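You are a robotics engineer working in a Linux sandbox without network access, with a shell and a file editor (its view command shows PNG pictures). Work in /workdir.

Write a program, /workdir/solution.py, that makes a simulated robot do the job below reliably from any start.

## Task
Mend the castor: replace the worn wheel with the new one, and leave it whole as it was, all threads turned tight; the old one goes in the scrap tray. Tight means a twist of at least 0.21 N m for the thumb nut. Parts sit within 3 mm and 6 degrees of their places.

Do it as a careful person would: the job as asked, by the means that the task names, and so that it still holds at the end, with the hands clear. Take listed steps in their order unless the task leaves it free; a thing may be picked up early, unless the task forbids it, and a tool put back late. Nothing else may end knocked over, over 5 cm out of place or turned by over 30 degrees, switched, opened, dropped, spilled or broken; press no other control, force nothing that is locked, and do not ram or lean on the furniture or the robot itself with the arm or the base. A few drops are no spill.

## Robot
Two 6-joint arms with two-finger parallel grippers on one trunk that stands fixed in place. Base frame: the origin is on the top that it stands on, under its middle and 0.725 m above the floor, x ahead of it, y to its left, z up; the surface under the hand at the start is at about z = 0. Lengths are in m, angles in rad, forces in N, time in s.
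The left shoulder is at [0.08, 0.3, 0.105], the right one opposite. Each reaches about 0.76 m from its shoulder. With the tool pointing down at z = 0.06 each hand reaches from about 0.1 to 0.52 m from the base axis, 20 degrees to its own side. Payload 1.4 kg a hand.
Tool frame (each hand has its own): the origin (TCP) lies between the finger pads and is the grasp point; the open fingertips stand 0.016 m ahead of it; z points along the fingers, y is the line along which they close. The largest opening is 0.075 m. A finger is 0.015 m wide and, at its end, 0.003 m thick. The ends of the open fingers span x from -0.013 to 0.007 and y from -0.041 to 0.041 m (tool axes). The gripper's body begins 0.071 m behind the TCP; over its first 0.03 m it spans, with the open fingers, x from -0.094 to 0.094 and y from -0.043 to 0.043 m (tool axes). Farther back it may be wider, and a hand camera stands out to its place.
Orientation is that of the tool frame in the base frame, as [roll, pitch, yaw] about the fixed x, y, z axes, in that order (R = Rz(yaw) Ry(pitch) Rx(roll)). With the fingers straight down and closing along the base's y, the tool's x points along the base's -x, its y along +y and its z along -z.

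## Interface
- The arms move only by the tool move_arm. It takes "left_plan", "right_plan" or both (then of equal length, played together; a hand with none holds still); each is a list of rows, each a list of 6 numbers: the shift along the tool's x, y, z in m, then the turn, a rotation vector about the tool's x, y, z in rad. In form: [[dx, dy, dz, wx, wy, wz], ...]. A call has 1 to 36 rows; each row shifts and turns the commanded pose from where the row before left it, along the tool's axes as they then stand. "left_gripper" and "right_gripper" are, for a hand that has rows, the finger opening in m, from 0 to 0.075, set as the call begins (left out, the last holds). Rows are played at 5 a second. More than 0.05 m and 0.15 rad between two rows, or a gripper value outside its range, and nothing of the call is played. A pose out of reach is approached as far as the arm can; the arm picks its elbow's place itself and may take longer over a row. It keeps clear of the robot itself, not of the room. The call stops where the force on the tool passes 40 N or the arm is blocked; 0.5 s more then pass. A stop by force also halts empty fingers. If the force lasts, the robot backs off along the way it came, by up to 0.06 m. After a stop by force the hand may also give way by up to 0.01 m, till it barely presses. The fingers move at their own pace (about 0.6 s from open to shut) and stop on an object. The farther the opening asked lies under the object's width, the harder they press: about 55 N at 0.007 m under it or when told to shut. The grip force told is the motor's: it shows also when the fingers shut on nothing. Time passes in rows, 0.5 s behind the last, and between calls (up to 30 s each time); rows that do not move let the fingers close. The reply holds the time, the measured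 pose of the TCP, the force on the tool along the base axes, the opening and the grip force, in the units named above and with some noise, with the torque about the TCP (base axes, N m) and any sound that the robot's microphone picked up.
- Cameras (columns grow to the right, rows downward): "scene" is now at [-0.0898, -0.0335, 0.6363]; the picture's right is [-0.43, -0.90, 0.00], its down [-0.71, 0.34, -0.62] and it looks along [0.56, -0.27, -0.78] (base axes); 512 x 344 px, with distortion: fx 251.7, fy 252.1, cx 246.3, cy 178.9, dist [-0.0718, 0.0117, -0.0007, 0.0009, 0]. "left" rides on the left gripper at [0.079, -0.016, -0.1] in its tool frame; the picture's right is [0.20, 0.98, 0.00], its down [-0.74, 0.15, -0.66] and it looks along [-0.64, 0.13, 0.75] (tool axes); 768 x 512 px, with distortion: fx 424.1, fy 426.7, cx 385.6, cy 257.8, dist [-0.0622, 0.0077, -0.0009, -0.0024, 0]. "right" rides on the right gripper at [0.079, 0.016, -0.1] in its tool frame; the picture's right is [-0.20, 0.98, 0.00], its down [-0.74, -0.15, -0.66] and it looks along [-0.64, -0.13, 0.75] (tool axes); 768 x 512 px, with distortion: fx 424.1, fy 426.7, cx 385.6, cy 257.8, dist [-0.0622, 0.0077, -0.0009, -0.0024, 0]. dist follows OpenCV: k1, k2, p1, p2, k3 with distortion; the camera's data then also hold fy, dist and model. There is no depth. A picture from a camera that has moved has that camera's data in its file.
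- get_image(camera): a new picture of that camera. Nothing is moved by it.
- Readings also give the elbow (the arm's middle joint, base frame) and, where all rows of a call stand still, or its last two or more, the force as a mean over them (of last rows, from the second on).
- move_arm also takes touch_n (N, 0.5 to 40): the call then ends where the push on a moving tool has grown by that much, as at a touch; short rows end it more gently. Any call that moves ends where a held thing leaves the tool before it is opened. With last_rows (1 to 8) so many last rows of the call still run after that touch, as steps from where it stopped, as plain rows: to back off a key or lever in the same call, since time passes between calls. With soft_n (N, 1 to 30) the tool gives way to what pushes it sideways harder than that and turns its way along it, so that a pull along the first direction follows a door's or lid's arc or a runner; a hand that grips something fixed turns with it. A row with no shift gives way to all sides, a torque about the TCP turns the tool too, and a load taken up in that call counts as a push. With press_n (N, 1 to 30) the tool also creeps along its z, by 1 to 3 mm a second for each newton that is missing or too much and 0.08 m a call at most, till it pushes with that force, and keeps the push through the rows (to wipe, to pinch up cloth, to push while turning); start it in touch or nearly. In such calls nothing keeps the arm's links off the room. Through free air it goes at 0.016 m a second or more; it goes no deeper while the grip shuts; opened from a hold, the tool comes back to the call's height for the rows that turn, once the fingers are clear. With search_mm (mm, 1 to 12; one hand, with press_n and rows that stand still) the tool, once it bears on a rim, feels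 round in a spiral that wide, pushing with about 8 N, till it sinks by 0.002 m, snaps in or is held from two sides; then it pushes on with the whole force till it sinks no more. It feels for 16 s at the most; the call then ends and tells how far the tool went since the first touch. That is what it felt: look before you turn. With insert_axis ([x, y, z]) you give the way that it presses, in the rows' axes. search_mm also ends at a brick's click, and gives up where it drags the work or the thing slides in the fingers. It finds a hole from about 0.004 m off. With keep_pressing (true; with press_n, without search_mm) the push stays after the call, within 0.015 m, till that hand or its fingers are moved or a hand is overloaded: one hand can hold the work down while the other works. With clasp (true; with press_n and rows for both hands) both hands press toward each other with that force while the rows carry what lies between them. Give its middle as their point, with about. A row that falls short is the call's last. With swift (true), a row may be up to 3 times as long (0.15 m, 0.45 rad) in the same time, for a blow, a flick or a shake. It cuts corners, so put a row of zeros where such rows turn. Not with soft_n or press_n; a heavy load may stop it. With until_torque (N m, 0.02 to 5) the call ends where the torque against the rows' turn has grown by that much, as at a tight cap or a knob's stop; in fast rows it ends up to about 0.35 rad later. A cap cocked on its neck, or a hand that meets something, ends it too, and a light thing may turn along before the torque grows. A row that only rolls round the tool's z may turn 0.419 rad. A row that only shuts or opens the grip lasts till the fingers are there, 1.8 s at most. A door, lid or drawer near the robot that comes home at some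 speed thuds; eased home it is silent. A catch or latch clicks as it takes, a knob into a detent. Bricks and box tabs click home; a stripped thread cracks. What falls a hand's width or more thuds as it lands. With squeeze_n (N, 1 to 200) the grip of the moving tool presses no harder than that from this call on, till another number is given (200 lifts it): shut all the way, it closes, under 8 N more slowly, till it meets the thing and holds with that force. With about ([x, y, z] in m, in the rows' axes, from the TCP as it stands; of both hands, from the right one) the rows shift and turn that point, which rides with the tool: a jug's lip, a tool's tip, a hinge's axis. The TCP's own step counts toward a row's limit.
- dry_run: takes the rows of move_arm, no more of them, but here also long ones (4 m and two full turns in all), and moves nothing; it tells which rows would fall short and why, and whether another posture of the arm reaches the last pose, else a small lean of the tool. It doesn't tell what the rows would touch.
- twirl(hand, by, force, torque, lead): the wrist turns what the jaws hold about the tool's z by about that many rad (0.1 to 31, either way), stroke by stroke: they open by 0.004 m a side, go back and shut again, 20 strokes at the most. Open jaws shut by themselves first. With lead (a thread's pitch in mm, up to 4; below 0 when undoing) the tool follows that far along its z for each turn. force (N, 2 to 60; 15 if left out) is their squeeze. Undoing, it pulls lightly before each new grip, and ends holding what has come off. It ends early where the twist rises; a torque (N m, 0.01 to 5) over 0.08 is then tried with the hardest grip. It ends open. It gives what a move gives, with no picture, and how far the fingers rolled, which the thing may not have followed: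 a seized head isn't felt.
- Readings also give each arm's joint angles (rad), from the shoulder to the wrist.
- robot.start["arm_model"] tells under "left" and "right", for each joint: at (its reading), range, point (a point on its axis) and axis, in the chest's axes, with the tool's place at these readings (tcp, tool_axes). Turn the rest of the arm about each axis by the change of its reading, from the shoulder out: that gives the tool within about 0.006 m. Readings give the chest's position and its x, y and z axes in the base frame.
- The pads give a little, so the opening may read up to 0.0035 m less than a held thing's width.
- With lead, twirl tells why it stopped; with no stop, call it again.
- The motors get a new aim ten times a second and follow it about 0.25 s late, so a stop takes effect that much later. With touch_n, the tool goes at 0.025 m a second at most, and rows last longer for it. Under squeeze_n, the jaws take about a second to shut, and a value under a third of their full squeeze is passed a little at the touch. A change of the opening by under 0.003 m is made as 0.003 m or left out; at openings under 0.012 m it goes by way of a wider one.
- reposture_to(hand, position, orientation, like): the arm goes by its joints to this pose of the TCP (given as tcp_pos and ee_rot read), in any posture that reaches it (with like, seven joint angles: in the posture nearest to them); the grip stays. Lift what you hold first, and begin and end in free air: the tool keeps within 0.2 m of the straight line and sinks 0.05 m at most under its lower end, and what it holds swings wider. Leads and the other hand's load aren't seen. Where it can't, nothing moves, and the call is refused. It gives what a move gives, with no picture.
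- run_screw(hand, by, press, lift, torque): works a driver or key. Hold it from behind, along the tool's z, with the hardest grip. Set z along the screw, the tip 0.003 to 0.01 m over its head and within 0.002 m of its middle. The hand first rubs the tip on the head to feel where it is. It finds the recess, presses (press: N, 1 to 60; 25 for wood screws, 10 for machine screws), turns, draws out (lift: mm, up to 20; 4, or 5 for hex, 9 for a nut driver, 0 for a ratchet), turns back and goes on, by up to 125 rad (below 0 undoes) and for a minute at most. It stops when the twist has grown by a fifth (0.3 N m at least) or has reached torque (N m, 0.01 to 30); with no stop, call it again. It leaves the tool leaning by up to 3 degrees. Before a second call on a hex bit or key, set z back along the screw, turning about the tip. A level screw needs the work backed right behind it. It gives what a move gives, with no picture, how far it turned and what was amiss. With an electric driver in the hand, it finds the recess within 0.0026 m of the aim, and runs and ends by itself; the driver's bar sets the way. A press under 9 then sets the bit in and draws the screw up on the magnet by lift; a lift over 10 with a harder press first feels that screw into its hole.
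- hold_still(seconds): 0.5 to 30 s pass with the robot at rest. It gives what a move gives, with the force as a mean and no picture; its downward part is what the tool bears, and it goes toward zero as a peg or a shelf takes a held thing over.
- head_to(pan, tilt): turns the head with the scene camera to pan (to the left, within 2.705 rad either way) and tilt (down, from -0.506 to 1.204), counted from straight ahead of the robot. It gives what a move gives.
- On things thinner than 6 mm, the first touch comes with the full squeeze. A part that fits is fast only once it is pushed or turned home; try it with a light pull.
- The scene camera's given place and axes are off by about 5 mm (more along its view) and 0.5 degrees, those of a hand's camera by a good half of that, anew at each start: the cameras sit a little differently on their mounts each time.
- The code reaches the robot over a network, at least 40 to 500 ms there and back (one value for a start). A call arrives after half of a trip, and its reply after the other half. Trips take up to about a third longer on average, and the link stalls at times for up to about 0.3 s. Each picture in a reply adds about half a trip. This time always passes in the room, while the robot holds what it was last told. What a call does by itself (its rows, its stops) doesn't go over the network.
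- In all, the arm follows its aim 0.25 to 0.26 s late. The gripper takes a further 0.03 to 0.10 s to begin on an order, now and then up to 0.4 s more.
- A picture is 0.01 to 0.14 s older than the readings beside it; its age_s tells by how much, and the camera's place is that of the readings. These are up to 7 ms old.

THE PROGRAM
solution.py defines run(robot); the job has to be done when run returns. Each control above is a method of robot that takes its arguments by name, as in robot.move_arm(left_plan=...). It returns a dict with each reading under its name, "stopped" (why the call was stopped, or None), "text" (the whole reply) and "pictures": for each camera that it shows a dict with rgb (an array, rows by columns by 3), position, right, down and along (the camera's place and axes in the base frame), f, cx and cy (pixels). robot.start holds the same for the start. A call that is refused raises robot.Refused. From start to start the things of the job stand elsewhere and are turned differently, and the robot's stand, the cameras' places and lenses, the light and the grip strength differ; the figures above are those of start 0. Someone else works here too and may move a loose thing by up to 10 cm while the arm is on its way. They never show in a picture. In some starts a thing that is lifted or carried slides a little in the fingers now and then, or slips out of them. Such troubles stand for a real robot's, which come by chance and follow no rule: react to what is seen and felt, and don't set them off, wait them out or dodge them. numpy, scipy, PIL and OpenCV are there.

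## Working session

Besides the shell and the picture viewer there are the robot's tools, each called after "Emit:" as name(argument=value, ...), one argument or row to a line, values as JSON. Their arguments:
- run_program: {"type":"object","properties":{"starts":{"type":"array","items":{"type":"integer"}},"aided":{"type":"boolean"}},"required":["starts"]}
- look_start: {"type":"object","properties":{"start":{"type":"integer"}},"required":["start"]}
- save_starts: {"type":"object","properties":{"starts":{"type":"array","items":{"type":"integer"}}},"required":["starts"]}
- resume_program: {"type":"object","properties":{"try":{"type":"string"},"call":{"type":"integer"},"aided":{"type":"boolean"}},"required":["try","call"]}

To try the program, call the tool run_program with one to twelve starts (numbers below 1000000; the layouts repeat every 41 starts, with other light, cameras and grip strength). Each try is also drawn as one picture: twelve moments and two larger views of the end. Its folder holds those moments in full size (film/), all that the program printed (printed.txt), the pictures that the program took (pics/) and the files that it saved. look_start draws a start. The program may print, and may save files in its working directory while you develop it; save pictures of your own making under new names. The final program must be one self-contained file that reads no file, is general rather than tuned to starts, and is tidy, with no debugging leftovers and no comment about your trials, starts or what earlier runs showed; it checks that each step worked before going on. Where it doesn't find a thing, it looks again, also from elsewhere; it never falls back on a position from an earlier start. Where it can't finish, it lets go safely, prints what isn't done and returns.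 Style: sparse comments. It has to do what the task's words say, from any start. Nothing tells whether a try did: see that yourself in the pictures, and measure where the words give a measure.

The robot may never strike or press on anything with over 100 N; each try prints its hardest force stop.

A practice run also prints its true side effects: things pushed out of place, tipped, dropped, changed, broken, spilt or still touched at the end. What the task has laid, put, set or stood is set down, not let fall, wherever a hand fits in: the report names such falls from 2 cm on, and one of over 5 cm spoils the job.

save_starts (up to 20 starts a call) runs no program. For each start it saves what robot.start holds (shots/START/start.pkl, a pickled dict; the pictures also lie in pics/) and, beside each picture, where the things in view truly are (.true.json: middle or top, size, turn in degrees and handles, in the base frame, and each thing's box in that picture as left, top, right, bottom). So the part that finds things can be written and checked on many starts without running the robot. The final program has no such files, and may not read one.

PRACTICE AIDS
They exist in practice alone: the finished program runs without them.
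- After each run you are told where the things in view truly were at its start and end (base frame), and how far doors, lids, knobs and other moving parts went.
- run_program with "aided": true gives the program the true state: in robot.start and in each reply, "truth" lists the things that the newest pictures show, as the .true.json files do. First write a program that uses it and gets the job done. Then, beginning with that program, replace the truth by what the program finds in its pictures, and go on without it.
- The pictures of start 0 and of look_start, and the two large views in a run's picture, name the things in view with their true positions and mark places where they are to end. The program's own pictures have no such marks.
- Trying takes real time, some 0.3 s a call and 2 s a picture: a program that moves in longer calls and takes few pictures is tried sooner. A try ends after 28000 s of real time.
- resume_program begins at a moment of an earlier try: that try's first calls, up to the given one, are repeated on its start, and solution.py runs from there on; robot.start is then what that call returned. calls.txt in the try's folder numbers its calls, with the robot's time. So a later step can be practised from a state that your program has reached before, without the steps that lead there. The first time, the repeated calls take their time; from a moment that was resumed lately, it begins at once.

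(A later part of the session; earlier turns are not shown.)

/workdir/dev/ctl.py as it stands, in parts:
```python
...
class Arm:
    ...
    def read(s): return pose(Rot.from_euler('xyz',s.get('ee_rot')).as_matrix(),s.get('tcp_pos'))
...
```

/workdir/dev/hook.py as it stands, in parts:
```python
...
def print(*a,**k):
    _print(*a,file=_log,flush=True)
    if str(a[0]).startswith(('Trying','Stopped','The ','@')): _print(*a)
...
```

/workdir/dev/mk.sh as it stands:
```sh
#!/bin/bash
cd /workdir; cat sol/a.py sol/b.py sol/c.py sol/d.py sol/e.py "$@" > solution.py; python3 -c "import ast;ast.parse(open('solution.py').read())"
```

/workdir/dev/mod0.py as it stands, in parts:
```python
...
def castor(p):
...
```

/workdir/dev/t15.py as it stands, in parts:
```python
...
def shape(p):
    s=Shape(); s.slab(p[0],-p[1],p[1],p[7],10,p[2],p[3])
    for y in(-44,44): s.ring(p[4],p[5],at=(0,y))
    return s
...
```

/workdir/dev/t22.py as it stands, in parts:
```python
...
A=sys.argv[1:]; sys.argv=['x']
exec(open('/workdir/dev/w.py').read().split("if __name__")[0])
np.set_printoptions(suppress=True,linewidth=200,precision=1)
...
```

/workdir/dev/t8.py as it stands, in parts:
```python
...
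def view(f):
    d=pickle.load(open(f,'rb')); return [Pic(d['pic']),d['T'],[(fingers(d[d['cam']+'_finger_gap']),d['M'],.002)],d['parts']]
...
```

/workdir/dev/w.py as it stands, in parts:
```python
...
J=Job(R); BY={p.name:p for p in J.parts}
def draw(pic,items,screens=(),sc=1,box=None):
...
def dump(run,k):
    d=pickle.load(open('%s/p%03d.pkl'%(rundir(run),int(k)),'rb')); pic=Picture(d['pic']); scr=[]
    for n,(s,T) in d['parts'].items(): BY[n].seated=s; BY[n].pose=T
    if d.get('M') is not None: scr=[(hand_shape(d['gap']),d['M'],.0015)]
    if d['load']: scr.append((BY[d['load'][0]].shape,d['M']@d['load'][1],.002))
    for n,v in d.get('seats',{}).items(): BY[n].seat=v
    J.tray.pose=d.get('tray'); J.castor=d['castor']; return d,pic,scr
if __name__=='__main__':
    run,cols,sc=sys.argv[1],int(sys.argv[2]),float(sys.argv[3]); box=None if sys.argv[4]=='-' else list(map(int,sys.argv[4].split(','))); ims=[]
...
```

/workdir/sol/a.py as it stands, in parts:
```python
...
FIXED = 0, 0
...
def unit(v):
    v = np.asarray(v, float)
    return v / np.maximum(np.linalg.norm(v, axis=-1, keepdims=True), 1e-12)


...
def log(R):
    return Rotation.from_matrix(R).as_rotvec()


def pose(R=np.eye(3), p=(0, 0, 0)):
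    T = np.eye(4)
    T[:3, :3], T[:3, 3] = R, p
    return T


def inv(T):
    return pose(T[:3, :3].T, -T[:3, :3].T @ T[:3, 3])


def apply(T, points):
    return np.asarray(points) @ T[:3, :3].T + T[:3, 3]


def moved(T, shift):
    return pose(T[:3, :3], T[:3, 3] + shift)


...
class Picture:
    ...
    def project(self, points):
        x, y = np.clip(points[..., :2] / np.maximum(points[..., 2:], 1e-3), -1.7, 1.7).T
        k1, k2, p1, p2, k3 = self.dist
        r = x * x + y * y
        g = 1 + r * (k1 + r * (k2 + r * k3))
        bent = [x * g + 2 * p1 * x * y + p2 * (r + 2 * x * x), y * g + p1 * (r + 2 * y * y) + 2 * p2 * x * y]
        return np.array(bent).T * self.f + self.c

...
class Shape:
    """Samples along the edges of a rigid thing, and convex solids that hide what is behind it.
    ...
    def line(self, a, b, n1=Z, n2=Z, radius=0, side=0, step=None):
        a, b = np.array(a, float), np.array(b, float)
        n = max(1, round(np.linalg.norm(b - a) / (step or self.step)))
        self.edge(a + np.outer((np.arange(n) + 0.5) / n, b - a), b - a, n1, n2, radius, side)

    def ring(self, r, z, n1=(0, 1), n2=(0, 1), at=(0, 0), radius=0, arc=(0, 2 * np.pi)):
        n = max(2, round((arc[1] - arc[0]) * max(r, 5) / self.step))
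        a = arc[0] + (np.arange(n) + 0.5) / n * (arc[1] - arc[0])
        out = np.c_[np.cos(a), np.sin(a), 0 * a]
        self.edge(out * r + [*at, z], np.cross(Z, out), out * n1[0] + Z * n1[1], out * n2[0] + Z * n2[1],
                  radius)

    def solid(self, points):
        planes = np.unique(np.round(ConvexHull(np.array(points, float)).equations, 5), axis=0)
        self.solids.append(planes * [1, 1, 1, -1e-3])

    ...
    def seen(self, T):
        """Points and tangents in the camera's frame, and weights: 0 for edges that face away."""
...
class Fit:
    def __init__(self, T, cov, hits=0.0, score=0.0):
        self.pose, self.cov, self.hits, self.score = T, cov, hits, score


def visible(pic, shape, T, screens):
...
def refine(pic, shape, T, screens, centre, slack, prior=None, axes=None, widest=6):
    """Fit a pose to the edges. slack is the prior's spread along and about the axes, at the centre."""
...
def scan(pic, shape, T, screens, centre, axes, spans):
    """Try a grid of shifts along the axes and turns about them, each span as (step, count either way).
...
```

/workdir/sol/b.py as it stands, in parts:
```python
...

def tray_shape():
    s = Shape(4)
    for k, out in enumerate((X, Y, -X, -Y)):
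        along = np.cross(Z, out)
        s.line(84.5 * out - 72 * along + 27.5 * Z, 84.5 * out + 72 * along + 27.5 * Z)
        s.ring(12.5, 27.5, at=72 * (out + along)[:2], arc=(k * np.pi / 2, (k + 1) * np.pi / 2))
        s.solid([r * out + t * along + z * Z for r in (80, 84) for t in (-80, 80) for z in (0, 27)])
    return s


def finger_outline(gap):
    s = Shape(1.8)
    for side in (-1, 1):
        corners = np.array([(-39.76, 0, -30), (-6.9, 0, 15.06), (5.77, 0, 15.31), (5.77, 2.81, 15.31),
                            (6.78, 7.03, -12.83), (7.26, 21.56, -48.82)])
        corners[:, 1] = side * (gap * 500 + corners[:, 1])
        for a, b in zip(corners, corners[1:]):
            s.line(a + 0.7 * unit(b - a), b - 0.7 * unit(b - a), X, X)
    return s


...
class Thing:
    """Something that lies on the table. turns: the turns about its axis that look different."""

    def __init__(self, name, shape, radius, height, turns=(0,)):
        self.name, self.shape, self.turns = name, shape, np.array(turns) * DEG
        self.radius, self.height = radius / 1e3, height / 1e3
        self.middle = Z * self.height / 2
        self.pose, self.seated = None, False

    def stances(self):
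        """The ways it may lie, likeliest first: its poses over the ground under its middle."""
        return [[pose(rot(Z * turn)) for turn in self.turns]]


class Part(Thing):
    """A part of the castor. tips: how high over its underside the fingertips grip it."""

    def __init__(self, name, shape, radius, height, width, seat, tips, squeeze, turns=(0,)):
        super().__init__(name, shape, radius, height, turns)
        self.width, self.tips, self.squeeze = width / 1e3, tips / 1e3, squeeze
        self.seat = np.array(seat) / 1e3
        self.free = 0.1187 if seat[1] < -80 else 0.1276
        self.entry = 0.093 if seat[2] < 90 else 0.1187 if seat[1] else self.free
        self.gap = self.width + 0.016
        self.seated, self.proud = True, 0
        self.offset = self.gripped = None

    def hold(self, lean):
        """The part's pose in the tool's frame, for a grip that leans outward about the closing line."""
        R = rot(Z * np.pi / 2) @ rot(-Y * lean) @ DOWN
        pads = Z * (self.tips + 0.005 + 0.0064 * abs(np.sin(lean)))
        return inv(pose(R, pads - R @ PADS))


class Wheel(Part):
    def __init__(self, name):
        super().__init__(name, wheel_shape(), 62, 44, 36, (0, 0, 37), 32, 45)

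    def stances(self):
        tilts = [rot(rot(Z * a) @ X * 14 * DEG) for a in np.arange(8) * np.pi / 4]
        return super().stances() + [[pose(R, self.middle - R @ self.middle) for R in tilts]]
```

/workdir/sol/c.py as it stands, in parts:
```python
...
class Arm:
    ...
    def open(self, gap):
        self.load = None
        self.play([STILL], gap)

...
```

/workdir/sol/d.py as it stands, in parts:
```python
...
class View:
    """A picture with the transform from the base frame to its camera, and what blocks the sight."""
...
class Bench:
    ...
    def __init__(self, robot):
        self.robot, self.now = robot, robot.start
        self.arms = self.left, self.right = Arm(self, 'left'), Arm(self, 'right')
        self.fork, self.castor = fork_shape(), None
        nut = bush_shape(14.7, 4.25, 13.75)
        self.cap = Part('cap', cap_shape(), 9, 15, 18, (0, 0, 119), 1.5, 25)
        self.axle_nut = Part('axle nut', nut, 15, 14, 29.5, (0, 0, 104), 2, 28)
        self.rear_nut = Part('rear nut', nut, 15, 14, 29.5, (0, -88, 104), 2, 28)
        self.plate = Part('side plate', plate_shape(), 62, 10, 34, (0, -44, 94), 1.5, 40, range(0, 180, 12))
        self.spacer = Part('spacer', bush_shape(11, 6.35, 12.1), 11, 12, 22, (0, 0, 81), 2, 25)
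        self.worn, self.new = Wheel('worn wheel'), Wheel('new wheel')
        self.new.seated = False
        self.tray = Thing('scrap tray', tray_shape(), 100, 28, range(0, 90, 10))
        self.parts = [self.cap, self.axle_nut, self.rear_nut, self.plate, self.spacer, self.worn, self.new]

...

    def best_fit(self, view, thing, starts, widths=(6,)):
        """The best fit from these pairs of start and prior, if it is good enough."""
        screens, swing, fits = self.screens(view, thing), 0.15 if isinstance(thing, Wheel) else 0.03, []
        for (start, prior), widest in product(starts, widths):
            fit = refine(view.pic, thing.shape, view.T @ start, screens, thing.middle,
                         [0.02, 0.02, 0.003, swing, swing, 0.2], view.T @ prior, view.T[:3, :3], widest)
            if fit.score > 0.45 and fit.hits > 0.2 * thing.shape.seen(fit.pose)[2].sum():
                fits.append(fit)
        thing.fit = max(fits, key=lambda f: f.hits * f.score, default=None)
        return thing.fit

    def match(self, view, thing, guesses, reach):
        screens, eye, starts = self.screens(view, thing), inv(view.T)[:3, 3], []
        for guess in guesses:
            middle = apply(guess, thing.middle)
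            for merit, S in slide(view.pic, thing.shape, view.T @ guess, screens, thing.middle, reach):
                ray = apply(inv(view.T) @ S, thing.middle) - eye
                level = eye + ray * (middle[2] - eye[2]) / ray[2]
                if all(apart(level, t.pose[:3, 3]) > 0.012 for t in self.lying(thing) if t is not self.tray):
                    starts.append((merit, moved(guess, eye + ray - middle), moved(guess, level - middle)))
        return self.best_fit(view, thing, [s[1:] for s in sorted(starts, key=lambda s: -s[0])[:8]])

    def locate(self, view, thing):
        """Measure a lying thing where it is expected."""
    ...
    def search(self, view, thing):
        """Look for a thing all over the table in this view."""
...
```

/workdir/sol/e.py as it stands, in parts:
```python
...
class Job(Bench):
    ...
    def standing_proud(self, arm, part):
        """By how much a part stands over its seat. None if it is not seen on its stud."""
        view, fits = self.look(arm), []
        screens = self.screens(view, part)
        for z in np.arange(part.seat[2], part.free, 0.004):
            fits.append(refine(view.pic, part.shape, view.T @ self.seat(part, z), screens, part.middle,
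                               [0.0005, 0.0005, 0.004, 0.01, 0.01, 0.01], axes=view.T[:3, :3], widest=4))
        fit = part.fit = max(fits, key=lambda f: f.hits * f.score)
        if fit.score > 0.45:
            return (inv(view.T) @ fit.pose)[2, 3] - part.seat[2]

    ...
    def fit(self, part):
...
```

View /workdir/pics/m.png

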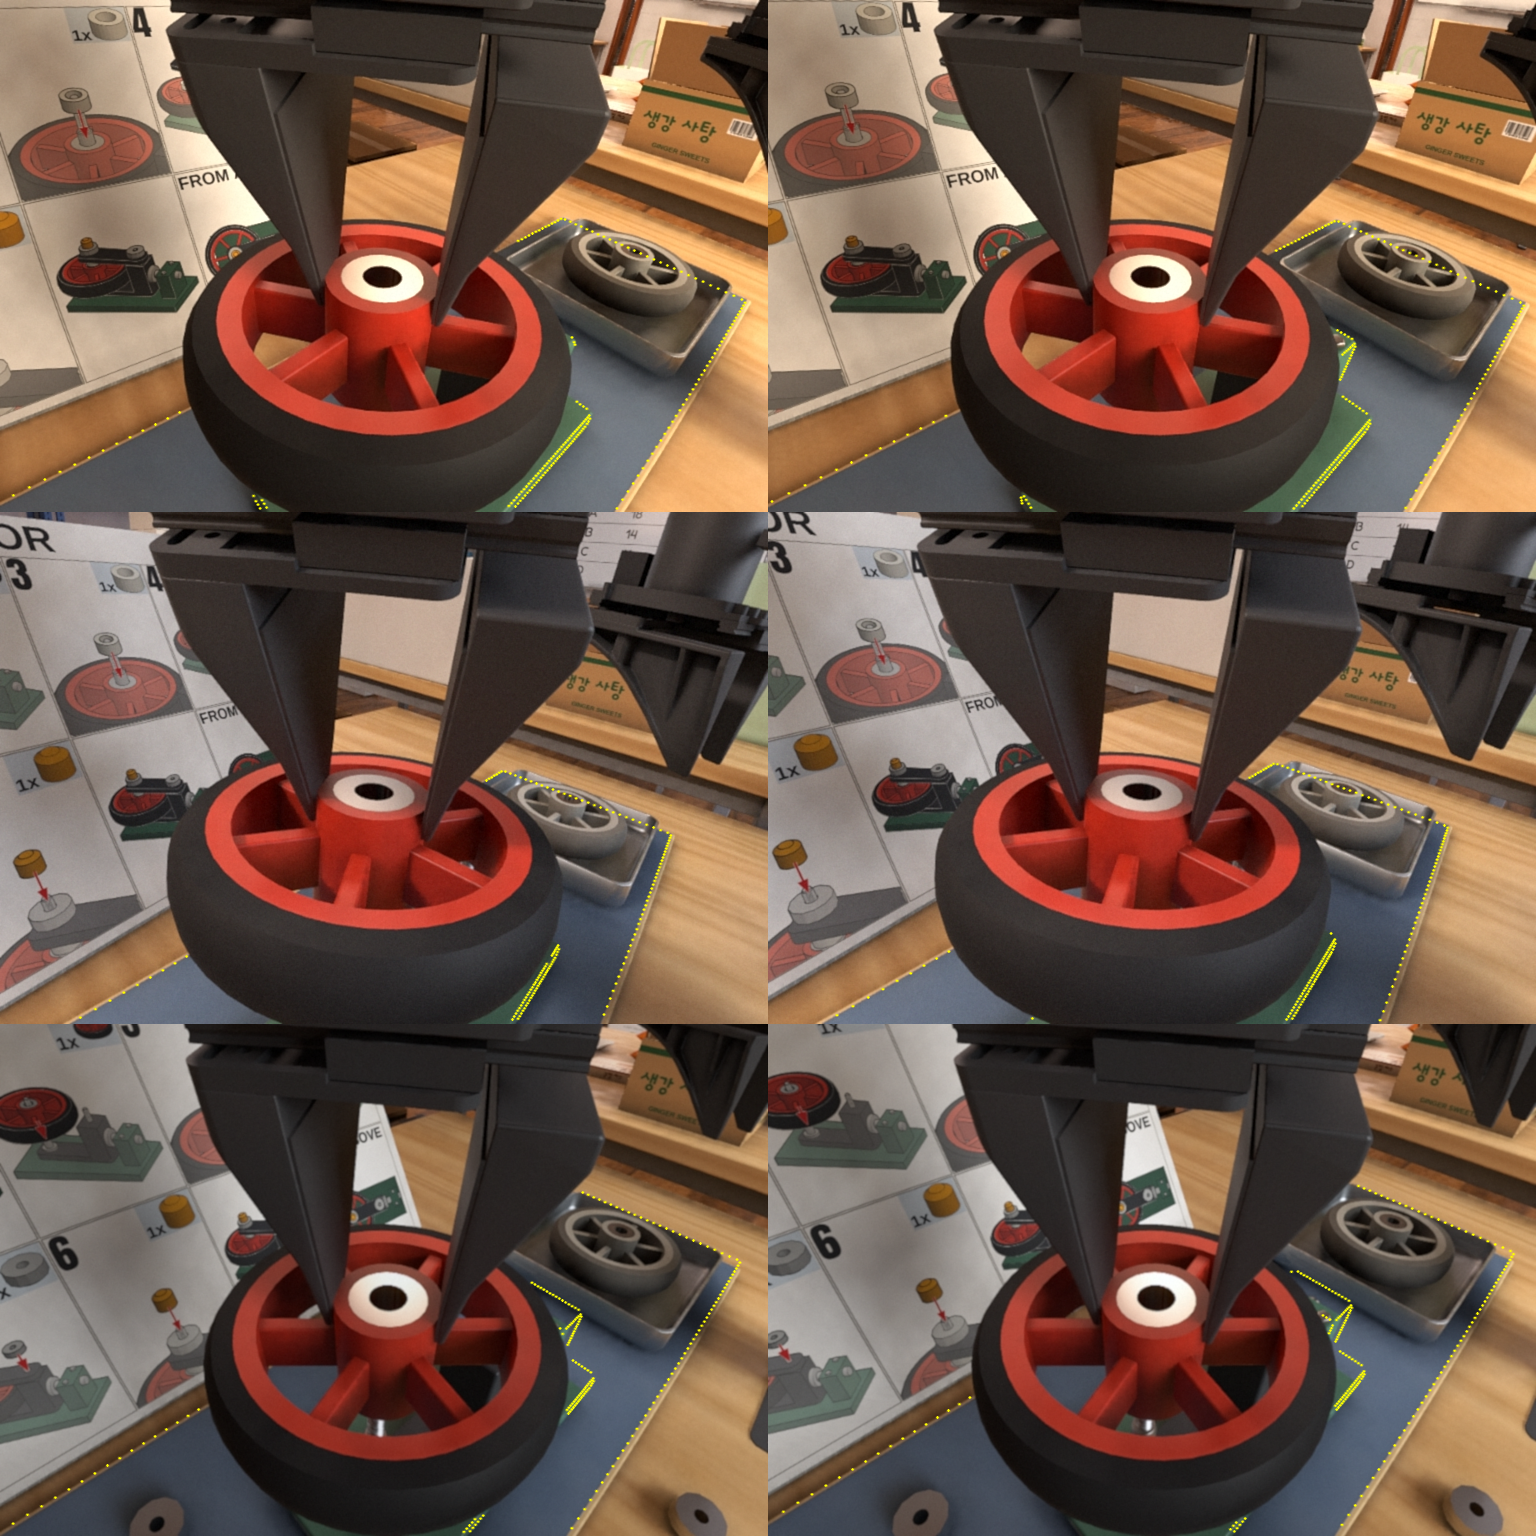

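```bash
cd /workdir && cp -r sol sol_v3 && grep -H "scrap tray" runs/032_start*/log.txt | cut -c10-120 | head -50; python3 dev/w.py 32_105 2 1 - 1 37 41 32_100:37 32_100:41
```

```text
start100/log.txt:  search   scrap tray 0.90/134 at [   9.9 -333.5    8.1] tilt [-1.7 -1.9] hd -179.2
start100/log.txt:  loc   scrap tray 0.91/104 at [  10.1 -334.7    5. ] tilt [0.4 0.5] hd 179.5
start100/log.txt:  loc   scrap tray 0.90/93 at [   9.1 -334.8    4.3] tilt [1.  1.5] hd 179.3
start100/log.txt:  loc   scrap tray 0.93/94 at [   8.1 -334.8    3.6] tilt [0.9 0.9] hd 179.2
start100/log.txt:The castor has its new wheel, and the worn one is in the scrap tray.
start101/log.txt:  search   scrap tray 0.78/114 at [  11.5 -333.2    8.7] tilt [-2.1 -1. ] hd 91.3
start101/log.txt:  loc   scrap tray 0.79/92 at [  10.3 -335.3    5.7] tilt [-1.1 -1.3] hd 90.9
start101/log.txt:  loc   scrap tray 0.91/97 at [   8.4 -334.4    8.4] tilt [0.2 0.3] hd 89.8
start101/log.txt:  loc   scrap tray 0.95/97 at [   8.2 -334.2    5. ] tilt [0.5 0.5] hd 89.7
start101/log.txt:The castor has its new wheel, and the worn one is in the scrap tray.
start102/log.txt:  search   scrap tray 0.91/134 at [   7.7 -332.9   11. ] tilt [-1.2 -1.6] hd 90.7
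start102/log.txt:  loc   scrap tray 0.83/93 at [  10.9 -333.5    5.3] tilt [-1.2  0.7] hd 90.5
start102/log.txt:  loc   scrap tray 0.87/86 at [   6.5 -335.9    2.3] tilt [-0.7  0.6] hd 90.8
start102/log.txt:  loc   scrap tray 0.88/88 at [   7.9 -336.     1.9] tilt [-0.6  0.7] hd 90.6
start102/log.txt:The castor has its new wheel, and the worn one is in the scrap tray.
start103/log.txt:  search   scrap tray 0.93/139 at [   9.4 -334.6   12.9] tilt [-1.1  1.1] hd 90.6
start104/log.txt:  search   scrap tray 0.90/135 at [   9.6 -333.7    8.3] tilt [-1.7 -2.1] hd 90.8
start104/log.txt:  loc   scrap tray 0.92/89 at [   2.4 -336.8    5.2] tilt [0.4 1.2] hd 90.5
start104/log.txt:  loc   scrap tray 0.89/82 at [   5.9 -336.9    4.4] tilt [0.6 1.2] hd 90.1
start104/log.txt:  loc   scrap tray 0.94/88 at [  13.9 -337.3   -0.7] tilt [0.4 1.3] hd 89.8
start104/log.txt:The castor has its new wheel, and the worn one is in the scrap tray.
start105/log.txt:  search   scrap tray 0.85/126 at [  11.6 -333.1   10.6] tilt [-2.  -1.5] hd -178.5
start105/log.txt:  loc   scrap tray 0.82/95 at [   9.  -348.7   18.2] tilt [-0.1 -0.2] hd -179.6
start105/log.txt:  loc   scrap tray 0.84/88 at [   9.4 -349.    17.5] tilt [0.4 0.2] hd -179.8
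start105/log.txt:  loc   scrap tray 0.85/90 at [   9.6 -349.1   18.3] tilt [0.2 0.4] hd -179.8
start105/log.txt:The castor has its new wheel, and the worn one is in the scrap tray.
start106/log.txt:  search   scrap tray 0.72/106 at [   8.3 -335.6   11.4] tilt [-1.2  1.3] hd 90.9
start106/log.txt:  loc   scrap tray 0.91/105 at [   8.  -334.6    9.5] tilt [-0.3 -0.1] hd 90.1
start106/log.txt:  loc   scrap tray 0.90/99 at [   7.6 -334.7    9. ] tilt [-0.2 -0.2] hd 90.1
start106/log.txt:  loc   scrap tray 0.89/98 at [  10.9 -334.8    5.6] tilt [ 0.1 -0.1] hd 89.9
start106/log.txt:The castor has its new wheel, and the worn one is in the scrap tray.
start113/log.txt:  search   scrap tray 0.78/114 at [  10.  -329.6   11.4] tilt [-1.6 -1.4] hd 91.4
start113/log.txt:  loc   scrap tray 0.96/112 at [  11.3 -334.     8.6] tilt [-0.2  0.5] hd 90.4
start113/log.txt:  loc   scrap tray 0.96/101 at [  11.6 -334.8    7.4] tilt [-0.1  0.7] hd 90.4
start113/log.txt:  loc   scrap tray 0.93/98 at [  11.6 -334.     5.5] tilt [0.5 0.2] hd 90.3
start113/log.txt:The castor has its new wheel, and the worn one is in the scrap tray.
start47/log.txt:  search   scrap tray 0.92/139 at [   5.5 -335.6   11.6] tilt [-1.5  0.6] hd 89.9
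start47/log.txt:  loc   scrap tray 0.95/88 at [  15.2 -337.4    6.7] tilt [0.3 0.7] hd 89.7
start47/log.txt:  loc   scrap tray 0.93/83 at [   4.7 -337.4    5.7] tilt [0.5 0.9] hd 89.7
start47/log.txt:  loc   scrap tray 0.96/87 at [   7.2 -338.     1.9] tilt [0.4 1.1] hd 89.8
start47/log.txt:The castor has its new wheel, and the worn one is in the scrap tray.
start65/log.txt:  search   scrap tray 0.78/114 at [   9.3 -332.     9. ] tilt [-1.3 -1.5] hd 90.9
start65/log.txt:  loc   scrap tray 0.92/107 at [  10.2 -334.1    6.3] tilt [0.2 0.1] hd 89.5
start65/log.txt:  loc   scrap tray 0.90/96 at [   6.5 -334.4    9.4] tilt [0.2 0.1] hd 89.6
start65/log.txt:  loc   scrap tray 0.92/99 at [   7.  -334.7    5.8] tilt [0.2 0.2] hd 89.6
start65/log.txt:The castor has its new wheel, and the worn one is in the scrap tray.
start79/log.txt:  search   scrap tray 0.84/126 at [  14.  -337.1    3.9] tilt [-2.4 -0.9] hd 91.8
start79/log.txt:  loc   scrap tray 0.87/91 at [   9.9 -335.1    4.9] tilt [-1.7 -1.2] hd 91.5
start79/log.txt:  loc   scrap tray 0.91/89 at [  10.1 -335.7    4.5] tilt [0.  0.1] hd 90.5
start79/log.txt:  loc   scrap tray 0.93/89 at [  11.5 -335.4    4.8] tilt [-0.2  0.3] hd 90.3
```

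View /workdir/pics/m.png

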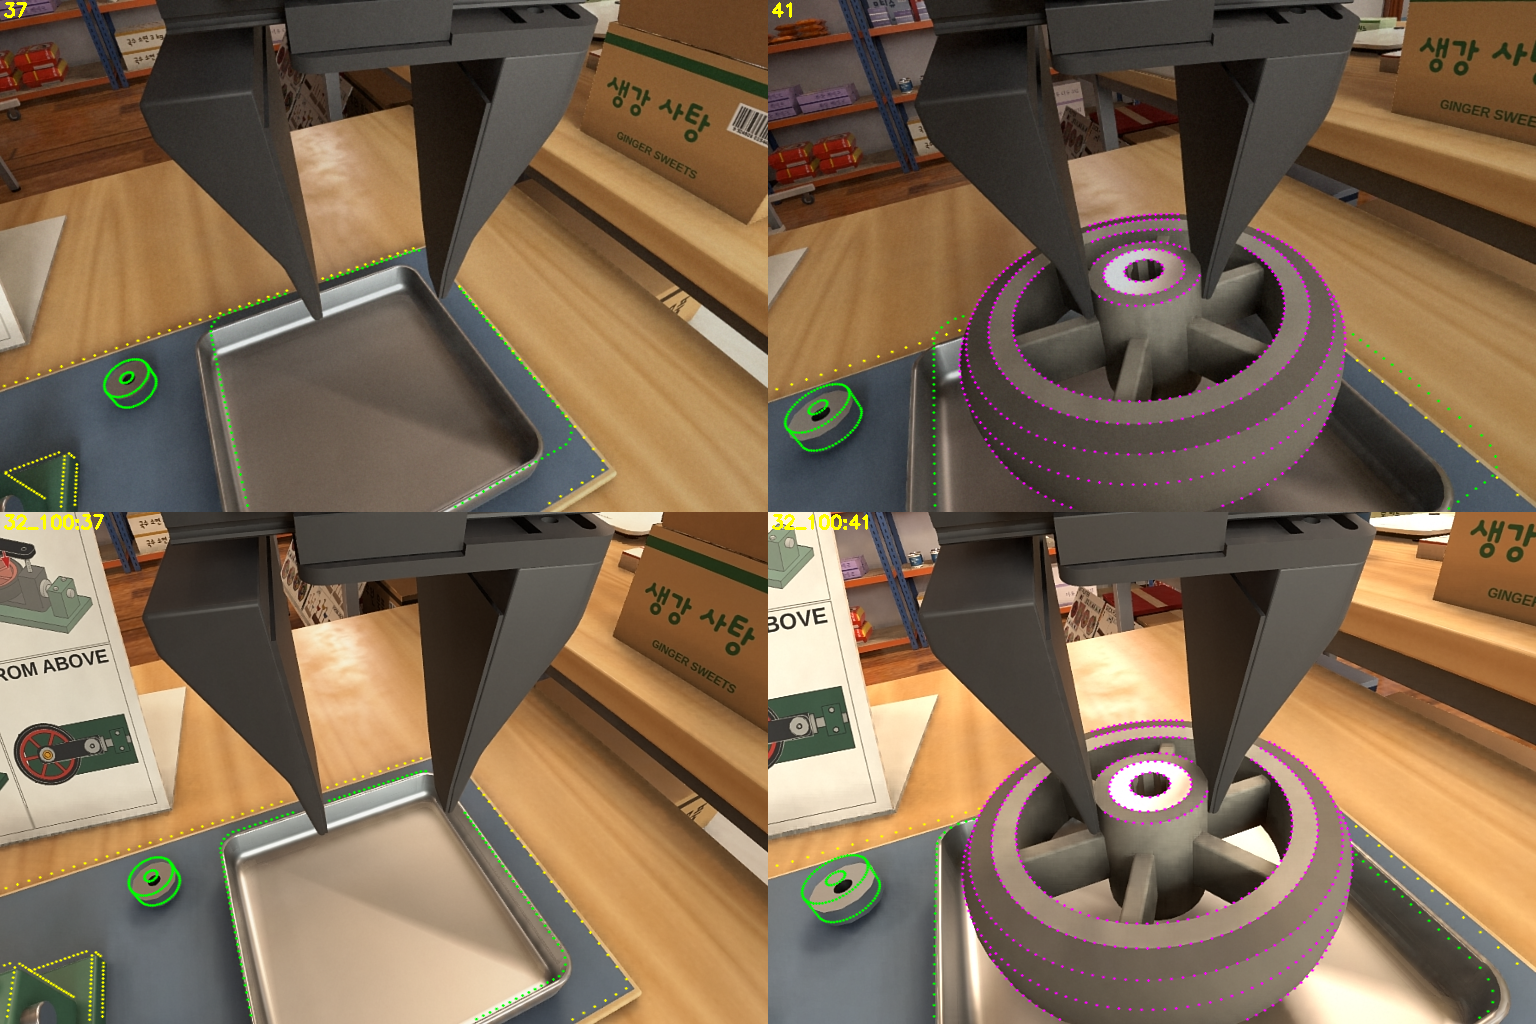

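```bash
cd /workdir && ls runs | tail -32 | tr '\n' ' '; ls runs/029_start* | head -12; nproc; cat > dev/t23.py <<'E'
# offline: repeat every 'loc' of the logs; prints those that fail or differ from the truth
import sys,re,glob,os
A=sys.argv[1:]; sys.argv=['x']
exec(open('/workdir/dev/w.py').read().split("if __name__")[0])
from multiprocessing import Pool
cv2.setNumThreads(1)
np.set_printoptions(suppress=True,linewidth=200,precision=1)
BY['scrap tray']=J.tray
jobs=[]
for f in sorted(sum((glob.glob('/workdir/runs/%03d_start*/log.txt'%int(r)) for r in A[0].split(',')),[])):
    run=f.split('/')[-2].replace('_start','_'); k=None
    for l in open(f):
        m=re.match(r'L(\d+) ',l)
        if m: k=int(m[1])
        m=re.match(r'  loc   ([a-z ]+?) (NOT|\d)',l)
        if m and re.search(A[1],m[1]): jobs.append((run,k,m[1],l.strip()))
def one(a):
    run,k,name,l=a; d,pic,scr=dump(run,k); t=BY[name]; v=View(pic,d['T'],scr)
    if t.pose is None: return None
    key={'cap':'cap','axle nut':'nut','rear nut':'nut'}.get(name,name)
    ax=[np.array([x['centre'][0],x['centre'][1]+.063,0]) for x in d['truth'] or [] if 'fork' in x['name'] and 'centre' in x]
    tr=[np.array(x['centre'])-ax[0] for x in d['truth'] or [] if key in x['name'] and 'centre' in x and ax]
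    if name=='scrap tray': tr=[np.array([.01,-.335,.023])]; t.pose=moved(t.pose,(apply(J.castor,[.012,-.333,.011])-t.pose[:3,3]))
    ok=J.locate(v,t)
    p=apply(inv(J.castor),apply(t.pose,t.middle))
    e=min(((p-x)*1e3 for x in tr),key=np.linalg.norm,default=np.zeros(3))
    return a,ok,(t.fit.score,t.fit.hits) if ok else (0,0),e
with Pool(8) as P: R=[r for r in P.map(one,jobs) if r]
for a,ok,s,e in R:
    if not ok or np.hypot(*e[:2])>float(A[2]) or s[0]<.55: print(a[0],a[1],a[2],ok,'%.2f/%d'%s,e,'|',a[3][5:45])
G=[r for r in R if r[1]]
print(len(R),'found',len(G),'mean score %.3f'%np.mean([r[2][0] for r in G]),'err',np.median([np.abs(r[3]) for r in G],0),np.mean([r[3] for r in G],0))
E
time python3 dev/t23.py 32 tray 7; time python3 dev/t23.py 32 'wheel|plate|nut|cap|spacer' 12
```

```text
026_start38 027_start1 027_start24 027_start38 027_start6 028_start3 029_start43 029_start45 029_start46 029_start48 029_start51 029_start55 029_start58 029_start59 029_start62 029_start72 029_start75 029_start78 030_start72 031_start72 032_start100 032_start101 032_start102 032_start103 032_start104 032_start105 032_start106 032_start113 032_start47 032_start65 032_start79 032_start99 runs/029_start43:
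calls.txt
film
film.png
p000.pkl
p001.pkl
p002.pkl
p003.pkl
p004.pkl
p005.pkl
p006.pkl
p007.pkl
2
032_104 7 scrap tray True 0.94/84 [ -2.8 -18.    9.6] |  scrap tray 0.92/89 at [   2.4 -336.8   
032_104 95 scrap tray True 0.87/78 [-10.8 -16.5  10.8] |  scrap tray 0.94/88 at [  13.9 -337.3   
032_105 7 scrap tray True 0.83/95 [ -3.1 -13.8   9.2] |  scrap tray 0.82/95 at [   9.  -348.7   
032_47 9 scrap tray True 0.95/89 [ 8.6 -2.1 -2.4] |  scrap tray 0.95/88 at [  15.2 -337.4   
33 found 33 mean score 0.903 err [1.9 0.9 3.3] [-0.4 -1.5 -1.5]
032_101 64 rear nut False 0.00/0 [-13.8 -48.4  -0.5] |  rear nut NOT FOUND
032_103 3 new wheel False 0.00/0 [ 5.4  6.5 -6.8] |  new wheel NOT FOUND
032_103 4 new wheel False 0.00/0 [ 5.4  6.5 -6.8] |  new wheel NOT FOUND
032_103 5 new wheel False 0.00/0 [ 5.4  6.5 -6.8] |  new wheel NOT FOUND
032_103 6 new wheel False 0.00/0 [ 5.4  6.5 -6.8] |  new wheel NOT FOUND
032_103 7 new wheel False 0.00/0 [ 5.4  6.5 -6.8] |  new wheel NOT FOUND
032_103 8 new wheel False 0.00/0 [ 5.4  6.5 -6.8] |  new wheel NOT FOUND
032_103 9 new wheel False 0.00/0 [ 5.4  6.5 -6.8] |  new wheel NOT FOUND
032_103 10 new wheel False 0.00/0 [ 5.4  6.5 -6.8] |  new wheel NOT FOUND
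032_103 11 new wheel False 0.00/0 [ 5.4  6.5 -6.8] |  new wheel NOT FOUND
032_103 12 new wheel False 0.00/0 [ 5.4  6.5 -6.8] |  new wheel NOT FOUND
032_103 13 new wheel False 0.00/0 [ 5.4  6.5 -6.8] |  new wheel NOT FOUND
032_103 14 new wheel False 0.00/0 [ 5.4  6.5 -6.8] |  new wheel NOT FOUND
032_103 15 new wheel False 0.00/0 [ 5.4  6.5 -6.8] |  new wheel NOT FOUND
032_103 16 new wheel False 0.00/0 [ 5.4  6.5 -6.8] |  new wheel NOT FOUND
032_103 17 new wheel False 0.00/0 [ 5.4  6.5 -6.8] |  new wheel NOT FOUND
032_104 43 new wheel False 0.00/0 [-63.5  10.2  -0.3] |  new wheel NOT FOUND
032_104 44 new wheel False 0.00/0 [-76.5  13.2  -0.3] |  new wheel NOT FOUND
032_105 42 worn wheel False 0.00/0 [-1.9  0.5  8.5] |  worn wheel NOT FOUND
032_105 53 new wheel True 0.50/203 [-1.1 -0.   1.4] |  new wheel 0.50/203 at [-185.   118.9   
032_105 68 side plate False 0.00/0 [-38.2  60.4  -0.9] |  side plate NOT FOUND
032_113 43 new wheel False 0.00/0 [-3.7 -1.7  1.8] |  new wheel NOT FOUND
032_113 61 spacer False 0.00/0 [-42.3 -30.6  -0.6] |  spacer NOT FOUND
032_47 3 new wheel False 0.00/0 [-1.1  7.4 -5.9] |  new wheel NOT FOUND
032_47 4 new wheel True 0.46/221 [ 0.3  5.2 -5.8] |  new wheel 0.46/221 at [-13.5 476.1   0.
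032_65 26 rear nut False 0.00/0 [-87.7  -4.7  -0.4] |  rear nut NOT FOUND
032_65 27 rear nut False 0.00/0 [-87.7  -4.7  -0.4] |  rear nut NOT FOUND
032_79 43 new wheel True 0.54/224 [-3.6 -1.8 -0.2] |  new wheel 0.54/224 at [-50.9 406.3   8.
325 found 300 mean score 0.796 err [0.7 1.2 1.1] [-0.2  0.3 -0.4]
real	0m16.523s
user	0m26.380s
sys	0m4.485s

real	1m43.086s
user	3m2.769s
sys	0m17.859s
```

```bash
cd /workdir && python3 - <<'E'
import re
b=open('sol/b.py').read()
b=b.replace('''    """Something that lies on the table. turns: the turns about its axis that look different."""

    def __init__''','''    """Something that lies on the table. turns: the turns about its axis that look different."""
    slack = 0.02, 0.02, 0.0005, 0.005, 0.005, 0.2

    def __init__''')
b=b.replace('''    """A part of the castor. tips: how high over its underside the fingertips grip it."""

''','''    """A part of the castor. tips: how high over its underside the fingertips grip it."""
    slack = 0.02, 0.02, 0.003, 0.03, 0.03, 0.2

''')
b=b.replace('''class Wheel(Part):
    def __init__''','''class Wheel(Part):
    slack = 0.02, 0.02, 0.005, 0.15, 0.15, 0.2

    def __init__''')
open('sol/b.py','w').write(b)
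d=open('sol/d.py').read()
i=d.index('    def best_fit('); j=d.index('    def match(')
d=d[:i]+'''    def best_fit(self, view, thing, starts, widths=(6,)):
        """The best fit from these pairs of start and prior, if it is good enough."""
        screens = self.screens(view, thing)

        def fitted(start, prior, widest):
            return prior, refine(view.pic, thing.shape, start, screens, thing.middle, thing.slack, prior,
                                 view.T[:3, :3], widest)

        fits = [fitted(view.T @ start, view.T @ prior, w) for (start, prior), w in product(starts, widths)]
        for prior, fit in sorted(fits, key=lambda f: -f[1].merit)[:1]:
            sight = unit(apply(fit.pose, thing.middle))
            fits += [fitted(moved(fit.pose, sight * d), prior, 2.5) for d in (-0.007, -0.003, 0, 0.003, 0.007)]
        good = [f for _, f in fits if f.score > 0.45 and f.hits > 0.2 * thing.shape.seen(f.pose)[2].sum()]
        thing.fit = max(good, key=lambda f: f.merit, default=None)
        return thing.fit

'''+d[j:]
open('sol/d.py','w').write(d)
a=open('sol/a.py').read()
a=a.replace('''        self.pose, self.cov, self.hits, self.score = T, cov, hits, score
''','''        self.pose, self.cov, self.hits, self.score = T, cov, hits, score
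        self.merit = hits * score
''')
open('sol/a.py','w').write(a)
e=open('sol/e.py').read()
e=e.replace("key=lambda f: f.hits * f.score","key=lambda f: f.merit")
open('sol/e.py','w').write(e)
E
sed -i 's/\[.012,-.333,.011\]/[.012,-.333,.009]/' dev/t23.py; time python3 dev/t23.py 32 tray 6; time python3 dev/t23.py 32 'wheel' 12 | grep -v "032_103 [5-9]\|032_103 1"
```

```text
032_104 7 scrap tray True 0.70/64 [-30.5  -1.6  -0.2] |  scrap tray 0.92/89 at [   2.4 -336.8   
032_105 7 scrap tray True 0.68/81 [  3.8 -20.2   0. ] |  scrap tray 0.82/95 at [   9.  -348.7   
032_105 105 scrap tray True 0.70/75 [ 7.7 -0.4 -1.2] |  scrap tray 0.85/90 at [   9.6 -349.1   
032_106 37 scrap tray True 0.81/85 [-17.2   1.4  -1.3] |  scrap tray 0.90/99 at [   7.6 -334.7   
032_106 92 scrap tray True 0.72/74 [-19.2   0.9   1.1] |  scrap tray 0.89/98 at [  10.9 -334.8   
032_113 104 scrap tray True 0.69/76 [12.4  0.7 -0.2] |  scrap tray 0.93/98 at [  11.6 -334.    
032_47 94 scrap tray True 0.67/60 [ -4.3 -24.7  -0.1] |  scrap tray 0.96/87 at [   7.2 -338.    
33 found 33 mean score 0.760 err [2.4 0.9 0.4] [-2.4 -1.2 -0.3]
032_104 43 new wheel False 0.00/0 [-63.5  10.2  -0.3] |  new wheel NOT FOUND
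032_104 44 new wheel False 0.00/0 [-76.5  13.2  -0.3] |  new wheel NOT FOUND
032_47 4 new wheel True 0.46/224 [ 0.1  4.6 -5. ] |  new wheel 0.46/221 at [-13.5 476.1   0.
95 found 80 mean score 0.820 err [1.2 1.3 1.2] [-0.8 -0.9 -0.9]
real	0m16.536s
user	0m27.258s
sys	0m4.078s

real	0m49.191s
user	1m31.065s
sys	0m4.745s
```

```bash
cd /workdir && cat > dev/t24.py <<'E'
import sys
A=sys.argv[1:]; sys.argv=['x']
exec(open('/workdir/dev/w.py').read().split("if __name__")[0])
ims=[]
for a in A:
    d,pic,scr=dump(*a.split(':'))
    P=J.castor@pose(p=[.01,-.335,.0086]); c=pic.project(apply(d['T']@P,[0,0,.02])); u,v=768-c[0],512-c[1]
    x0=int(np.clip(u-210,0,768-420)); y0=int(np.clip(v-150,0,512-280))
    ims.append(draw(pic,[(J.tray.shape,d['T']@P)],scr,1.8,(x0,y0,x0+420,y0+280))[:500,:750])
cv2.imwrite('/workdir/pics/m.png',np.vstack([np.hstack(ims[k:k+2]) for k in range(0,len(ims),2)]))
E
python3 dev/t24.py 32_104:7 32_106:37 32_113:104 32_105:7
```

```text
(no output)
```

View /workdir/pics/m.png

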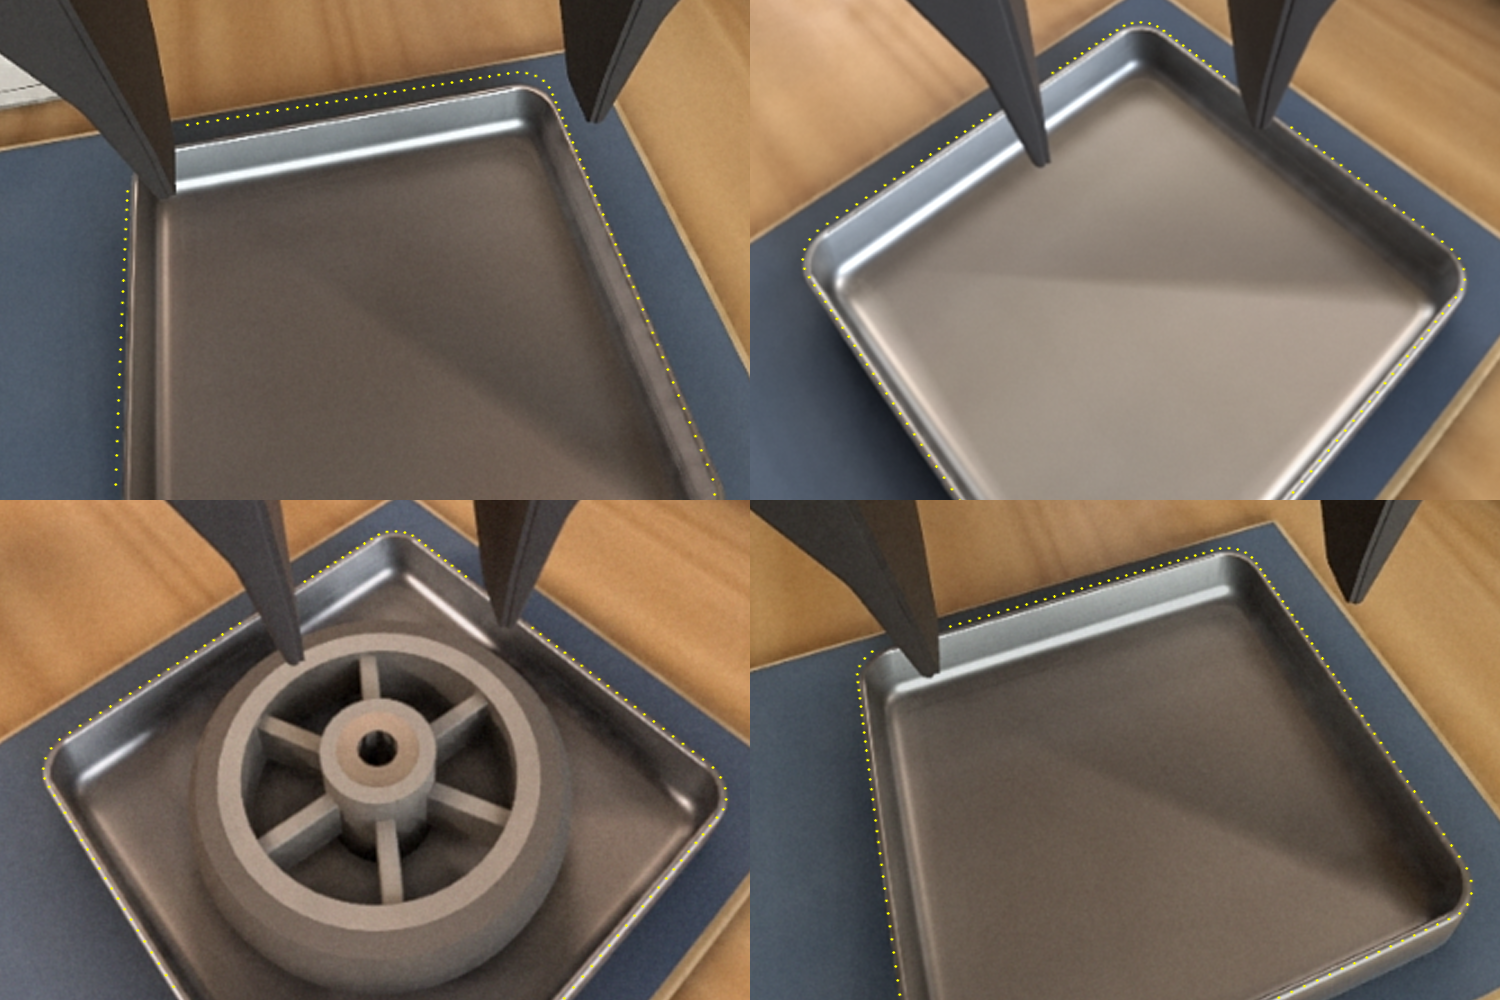

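```bash
cd /workdir && cat > dev/t25.py <<'E'
import sys,re,glob
sys.argv=['x']
exec(open('/workdir/dev/w.py').read().split("if __name__")[0])
L=[]
for f in sorted(glob.glob('/workdir/runs/032_start*/log.txt')):
    run=f.split('/')[-2].replace('_start','_')
    for l in open(f):
        m=re.match(r'L(\d+) ',l)
        if m: k=int(m[1])
        if l.startswith('  loc   scrap'):
            d,pic,scr=dump(run,k); v=View(pic,d['T'],scr); L.append((v,J.screens(v,J.tray),J.castor@pose(p=[.01,-.335,.0086])))
def tray(a,h,r):
    s=Shape(4)
    for k,out in enumerate((X,Y,-X,-Y)):
        along=np.cross(Z,out)
        s.line(a*out-(a-r)*along+h*Z,a*out+(a-r)*along+h*Z)
        s.ring(r,h,at=(a-r)*(out+along)[:2],arc=(k*np.pi/2,(k+1)*np.pi/2))
    return s
for a in (82,83,84,85):
  for r in (12.5,):
    out=[]
    for h in (23,25,27):
        sh=tray(a,h,r); F=[refine(v.pic,sh,v.T@P,s,Z*.014,[.02,.02,.001,.01,.01,.2],None,v.T[:3,:3],6) for v,s,P in L]
        E=np.array([(inv(v.T)@f.pose-P)[:3,3] for f,(v,s,P) in zip(F,L)])*1e3
        out.append('%.3f %s'%(np.mean([f.score for f in F]),np.round(E.mean(0),1)))
    print(a,r,out)
for r in (9,11,13,15):
    sh=tray(83.5,25,r); print(r,np.mean([refine(v.pic,sh,v.T@P,s,Z*.014,[.02,.02,.001,.01,.01,.2],None,v.T[:3,:3],6).score for v,s,P in L]))
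E
python3 dev/t25.py
```

```text
82 12.5 ['0.755 [-0.4 -0.3  2.1]', '0.851 [-0.9 -0.1  2.2]', '0.871 [-1.3  0.   1.4]']
83 12.5 ['0.856 [-0.3 -0.4  1.8]', '0.878 [-0.7 -0.4  1.2]', '0.887 [-1.2 -0.1  0.3]']
84 12.5 ['0.865 [-0.4 -0.3  1.2]', '0.884 [-1.   0.1  0.7]', '0.855 [-0.7  0.3 -0.2]']
85 12.5 ['0.872 [-0.4 -0.2  0.5]', '0.836 [-0.7 -0.1 -0.6]', '0.795 [-0.7  0.2 -1.4]']
9 0.8409405556726809
11 0.8671672723299673
13 0.8678427167429097
15 0.8507640049646911
```

```bash
cd /workdir && python3 - <<'E'
b=open('sol/b.py').read()
i=b.index('def tray_shape'); j=b.index('def finger_outline')
b=b[:i]+'''def tray_shape():
    s = Shape(1.5)
    for k, out in enumerate((X, Y, -X, -Y)):
        along = np.cross(Z, out)
        s.line(83.2 * out - 71 * along + 26.5 * Z, 83.2 * out + 71 * along + 26.5 * Z, step=5)
        s.ring(12.2, 26.5, at=71 * (out + along)[:2], arc=(k * np.pi / 2, (k + 1) * np.pi / 2))
        s.solid([r * out + t * along + z * Z for r in (79, 83) for t in (-79, 79) for z in (0, 26)])
    return s


'''+b[j:]
b=b.replace('''    slack = 0.02, 0.02, 0.0005, 0.005, 0.005, 0.2
''','''    slack = 0.02, 0.02, 0.003, 0.03, 0.03, 0.2
''')
b=b.replace('''grip it."""
    slack = 0.02, 0.02, 0.003, 0.03, 0.03, 0.2
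''','''grip it."""
''')
open('sol/b.py','w').write(b)
E
python3 dev/t23.py 32 tray 5; grep -n "def locate" -A12 sol/d.py
```

```text
032_104 7 scrap tray True 0.84/72 [-26.1  -2.6  -0.8] |  scrap tray 0.92/89 at [   2.4 -336.8   
032_47 9 scrap tray True 0.94/74 [ 6.9 -2.2  2.4] |  scrap tray 0.95/88 at [  15.2 -337.4   
33 found 33 mean score 0.890 err [1.6 1.6 2.2] [-1.4  0.4  0.3]
167:    def locate(self, view, thing):
168-        """Measure a lying thing where it is expected."""
169-        T = view.T @ thing.pose
170-        step = 4 * np.linalg.norm(T[:3, 3]) / view.pic.f[0]
171-        spans = [(step, 12), (step, 12), (0.003, 2), FIXED, FIXED, (0.03, 2 * (len(thing.turns) > 1))]
172-        starts = [T] + scan(view.pic, thing.shape, T, self.screens(view, thing), thing.middle, view.T[:3, :3], spans)
173-        fit = self.best_fit(view, thing, [(inv(view.T) @ S, thing.pose) for S in starts], (2.5, 6))
174-        if fit:
175-            thing.pose = inv(view.T) @ fit.pose
176-        return bool(fit)
177-
178-    def search(self, view, thing):
179-        """Look for a thing all over the table in this view."""
```

```bash
cd /workdir && python3 - <<'E'
d=open('sol/d.py').read()
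i=d.index('    def locate('); j=d.index('    def search(')
d=d[:i]+'''    def locate(self, view, thing):
        """Measure a lying thing at or near the place where it is expected."""
        T = view.T @ thing.pose
        step = 4 * np.linalg.norm(T[:3, 3]) / view.pic.f[0]
        spans = [(step, 12), (step, 12), (0.003, 2), FIXED, FIXED, (0.03, 2 * (len(thing.turns) > 1))]
        around = scan(view.pic, thing.shape, T, self.screens(view, thing), thing.middle, view.T[:3, :3], spans)
        fit, other = (self.best_fit(view, thing, [(inv(view.T) @ S, thing.pose) for S in starts], (2.5, 6))
                      for starts in ([T], around))
        if other and (not fit or other.merit > 1.2 * fit.merit):
            fit = other
        if fit:
            thing.pose, thing.fit = inv(view.T) @ fit.pose, fit
        return bool(fit)

'''+d[j:]
d=d.replace('''        thing.fit = max(good, key=lambda f: f.merit, default=None)
        return thing.fit
''','''        return max(good, key=lambda f: f.merit, default=None)
''')
open('sol/d.py','w').write(d)
E
python3 dev/t23.py 32 tray 5; time python3 dev/t23.py 32 'wheel|plate|nut|cap|spacer' 12 | grep -v "032_103 [5-9]\|032_103 1"
```

```text
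032_104 7 scrap tray True 0.77/75 [ 7.6 -2.2 -1.2] |  scrap tray 0.92/89 at [   2.4 -336.8   
032_47 9 scrap tray True 0.90/76 [ 6.8 -2.2  2.5] |  scrap tray 0.95/88 at [  15.2 -337.4   
33 found 33 mean score 0.889 err [1.6 1.6 2.2] [-0.4  0.3  0.2]
032_101 64 rear nut False 0.00/0 [-13.8 -48.4  -0.5] |  rear nut NOT FOUND
032_104 43 new wheel False 0.00/0 [-63.5  10.2  -0.3] |  new wheel NOT FOUND
032_104 44 new wheel False 0.00/0 [-76.5  13.2  -0.3] |  new wheel NOT FOUND
032_105 68 side plate False 0.00/0 [-38.2  60.4  -0.9] |  side plate NOT FOUND
032_113 61 spacer False 0.00/0 [-42.3 -30.6  -0.6] |  spacer NOT FOUND
032_47 4 new wheel True 0.46/224 [ 0.1  4.6 -5. ] |  new wheel 0.46/221 at [-13.5 476.1   0.
032_65 26 rear nut False 0.00/0 [-87.7  -4.7  -0.4] |  rear nut NOT FOUND
032_65 27 rear nut False 0.00/0 [-87.7  -4.7  -0.4] |  rear nut NOT FOUND
325 found 305 mean score 0.802 err [0.7 1.1 1.2] [-0.2  0.3 -0.4]
real	3m0.027s
user	5m26.406s
sys	0m21.616s
```

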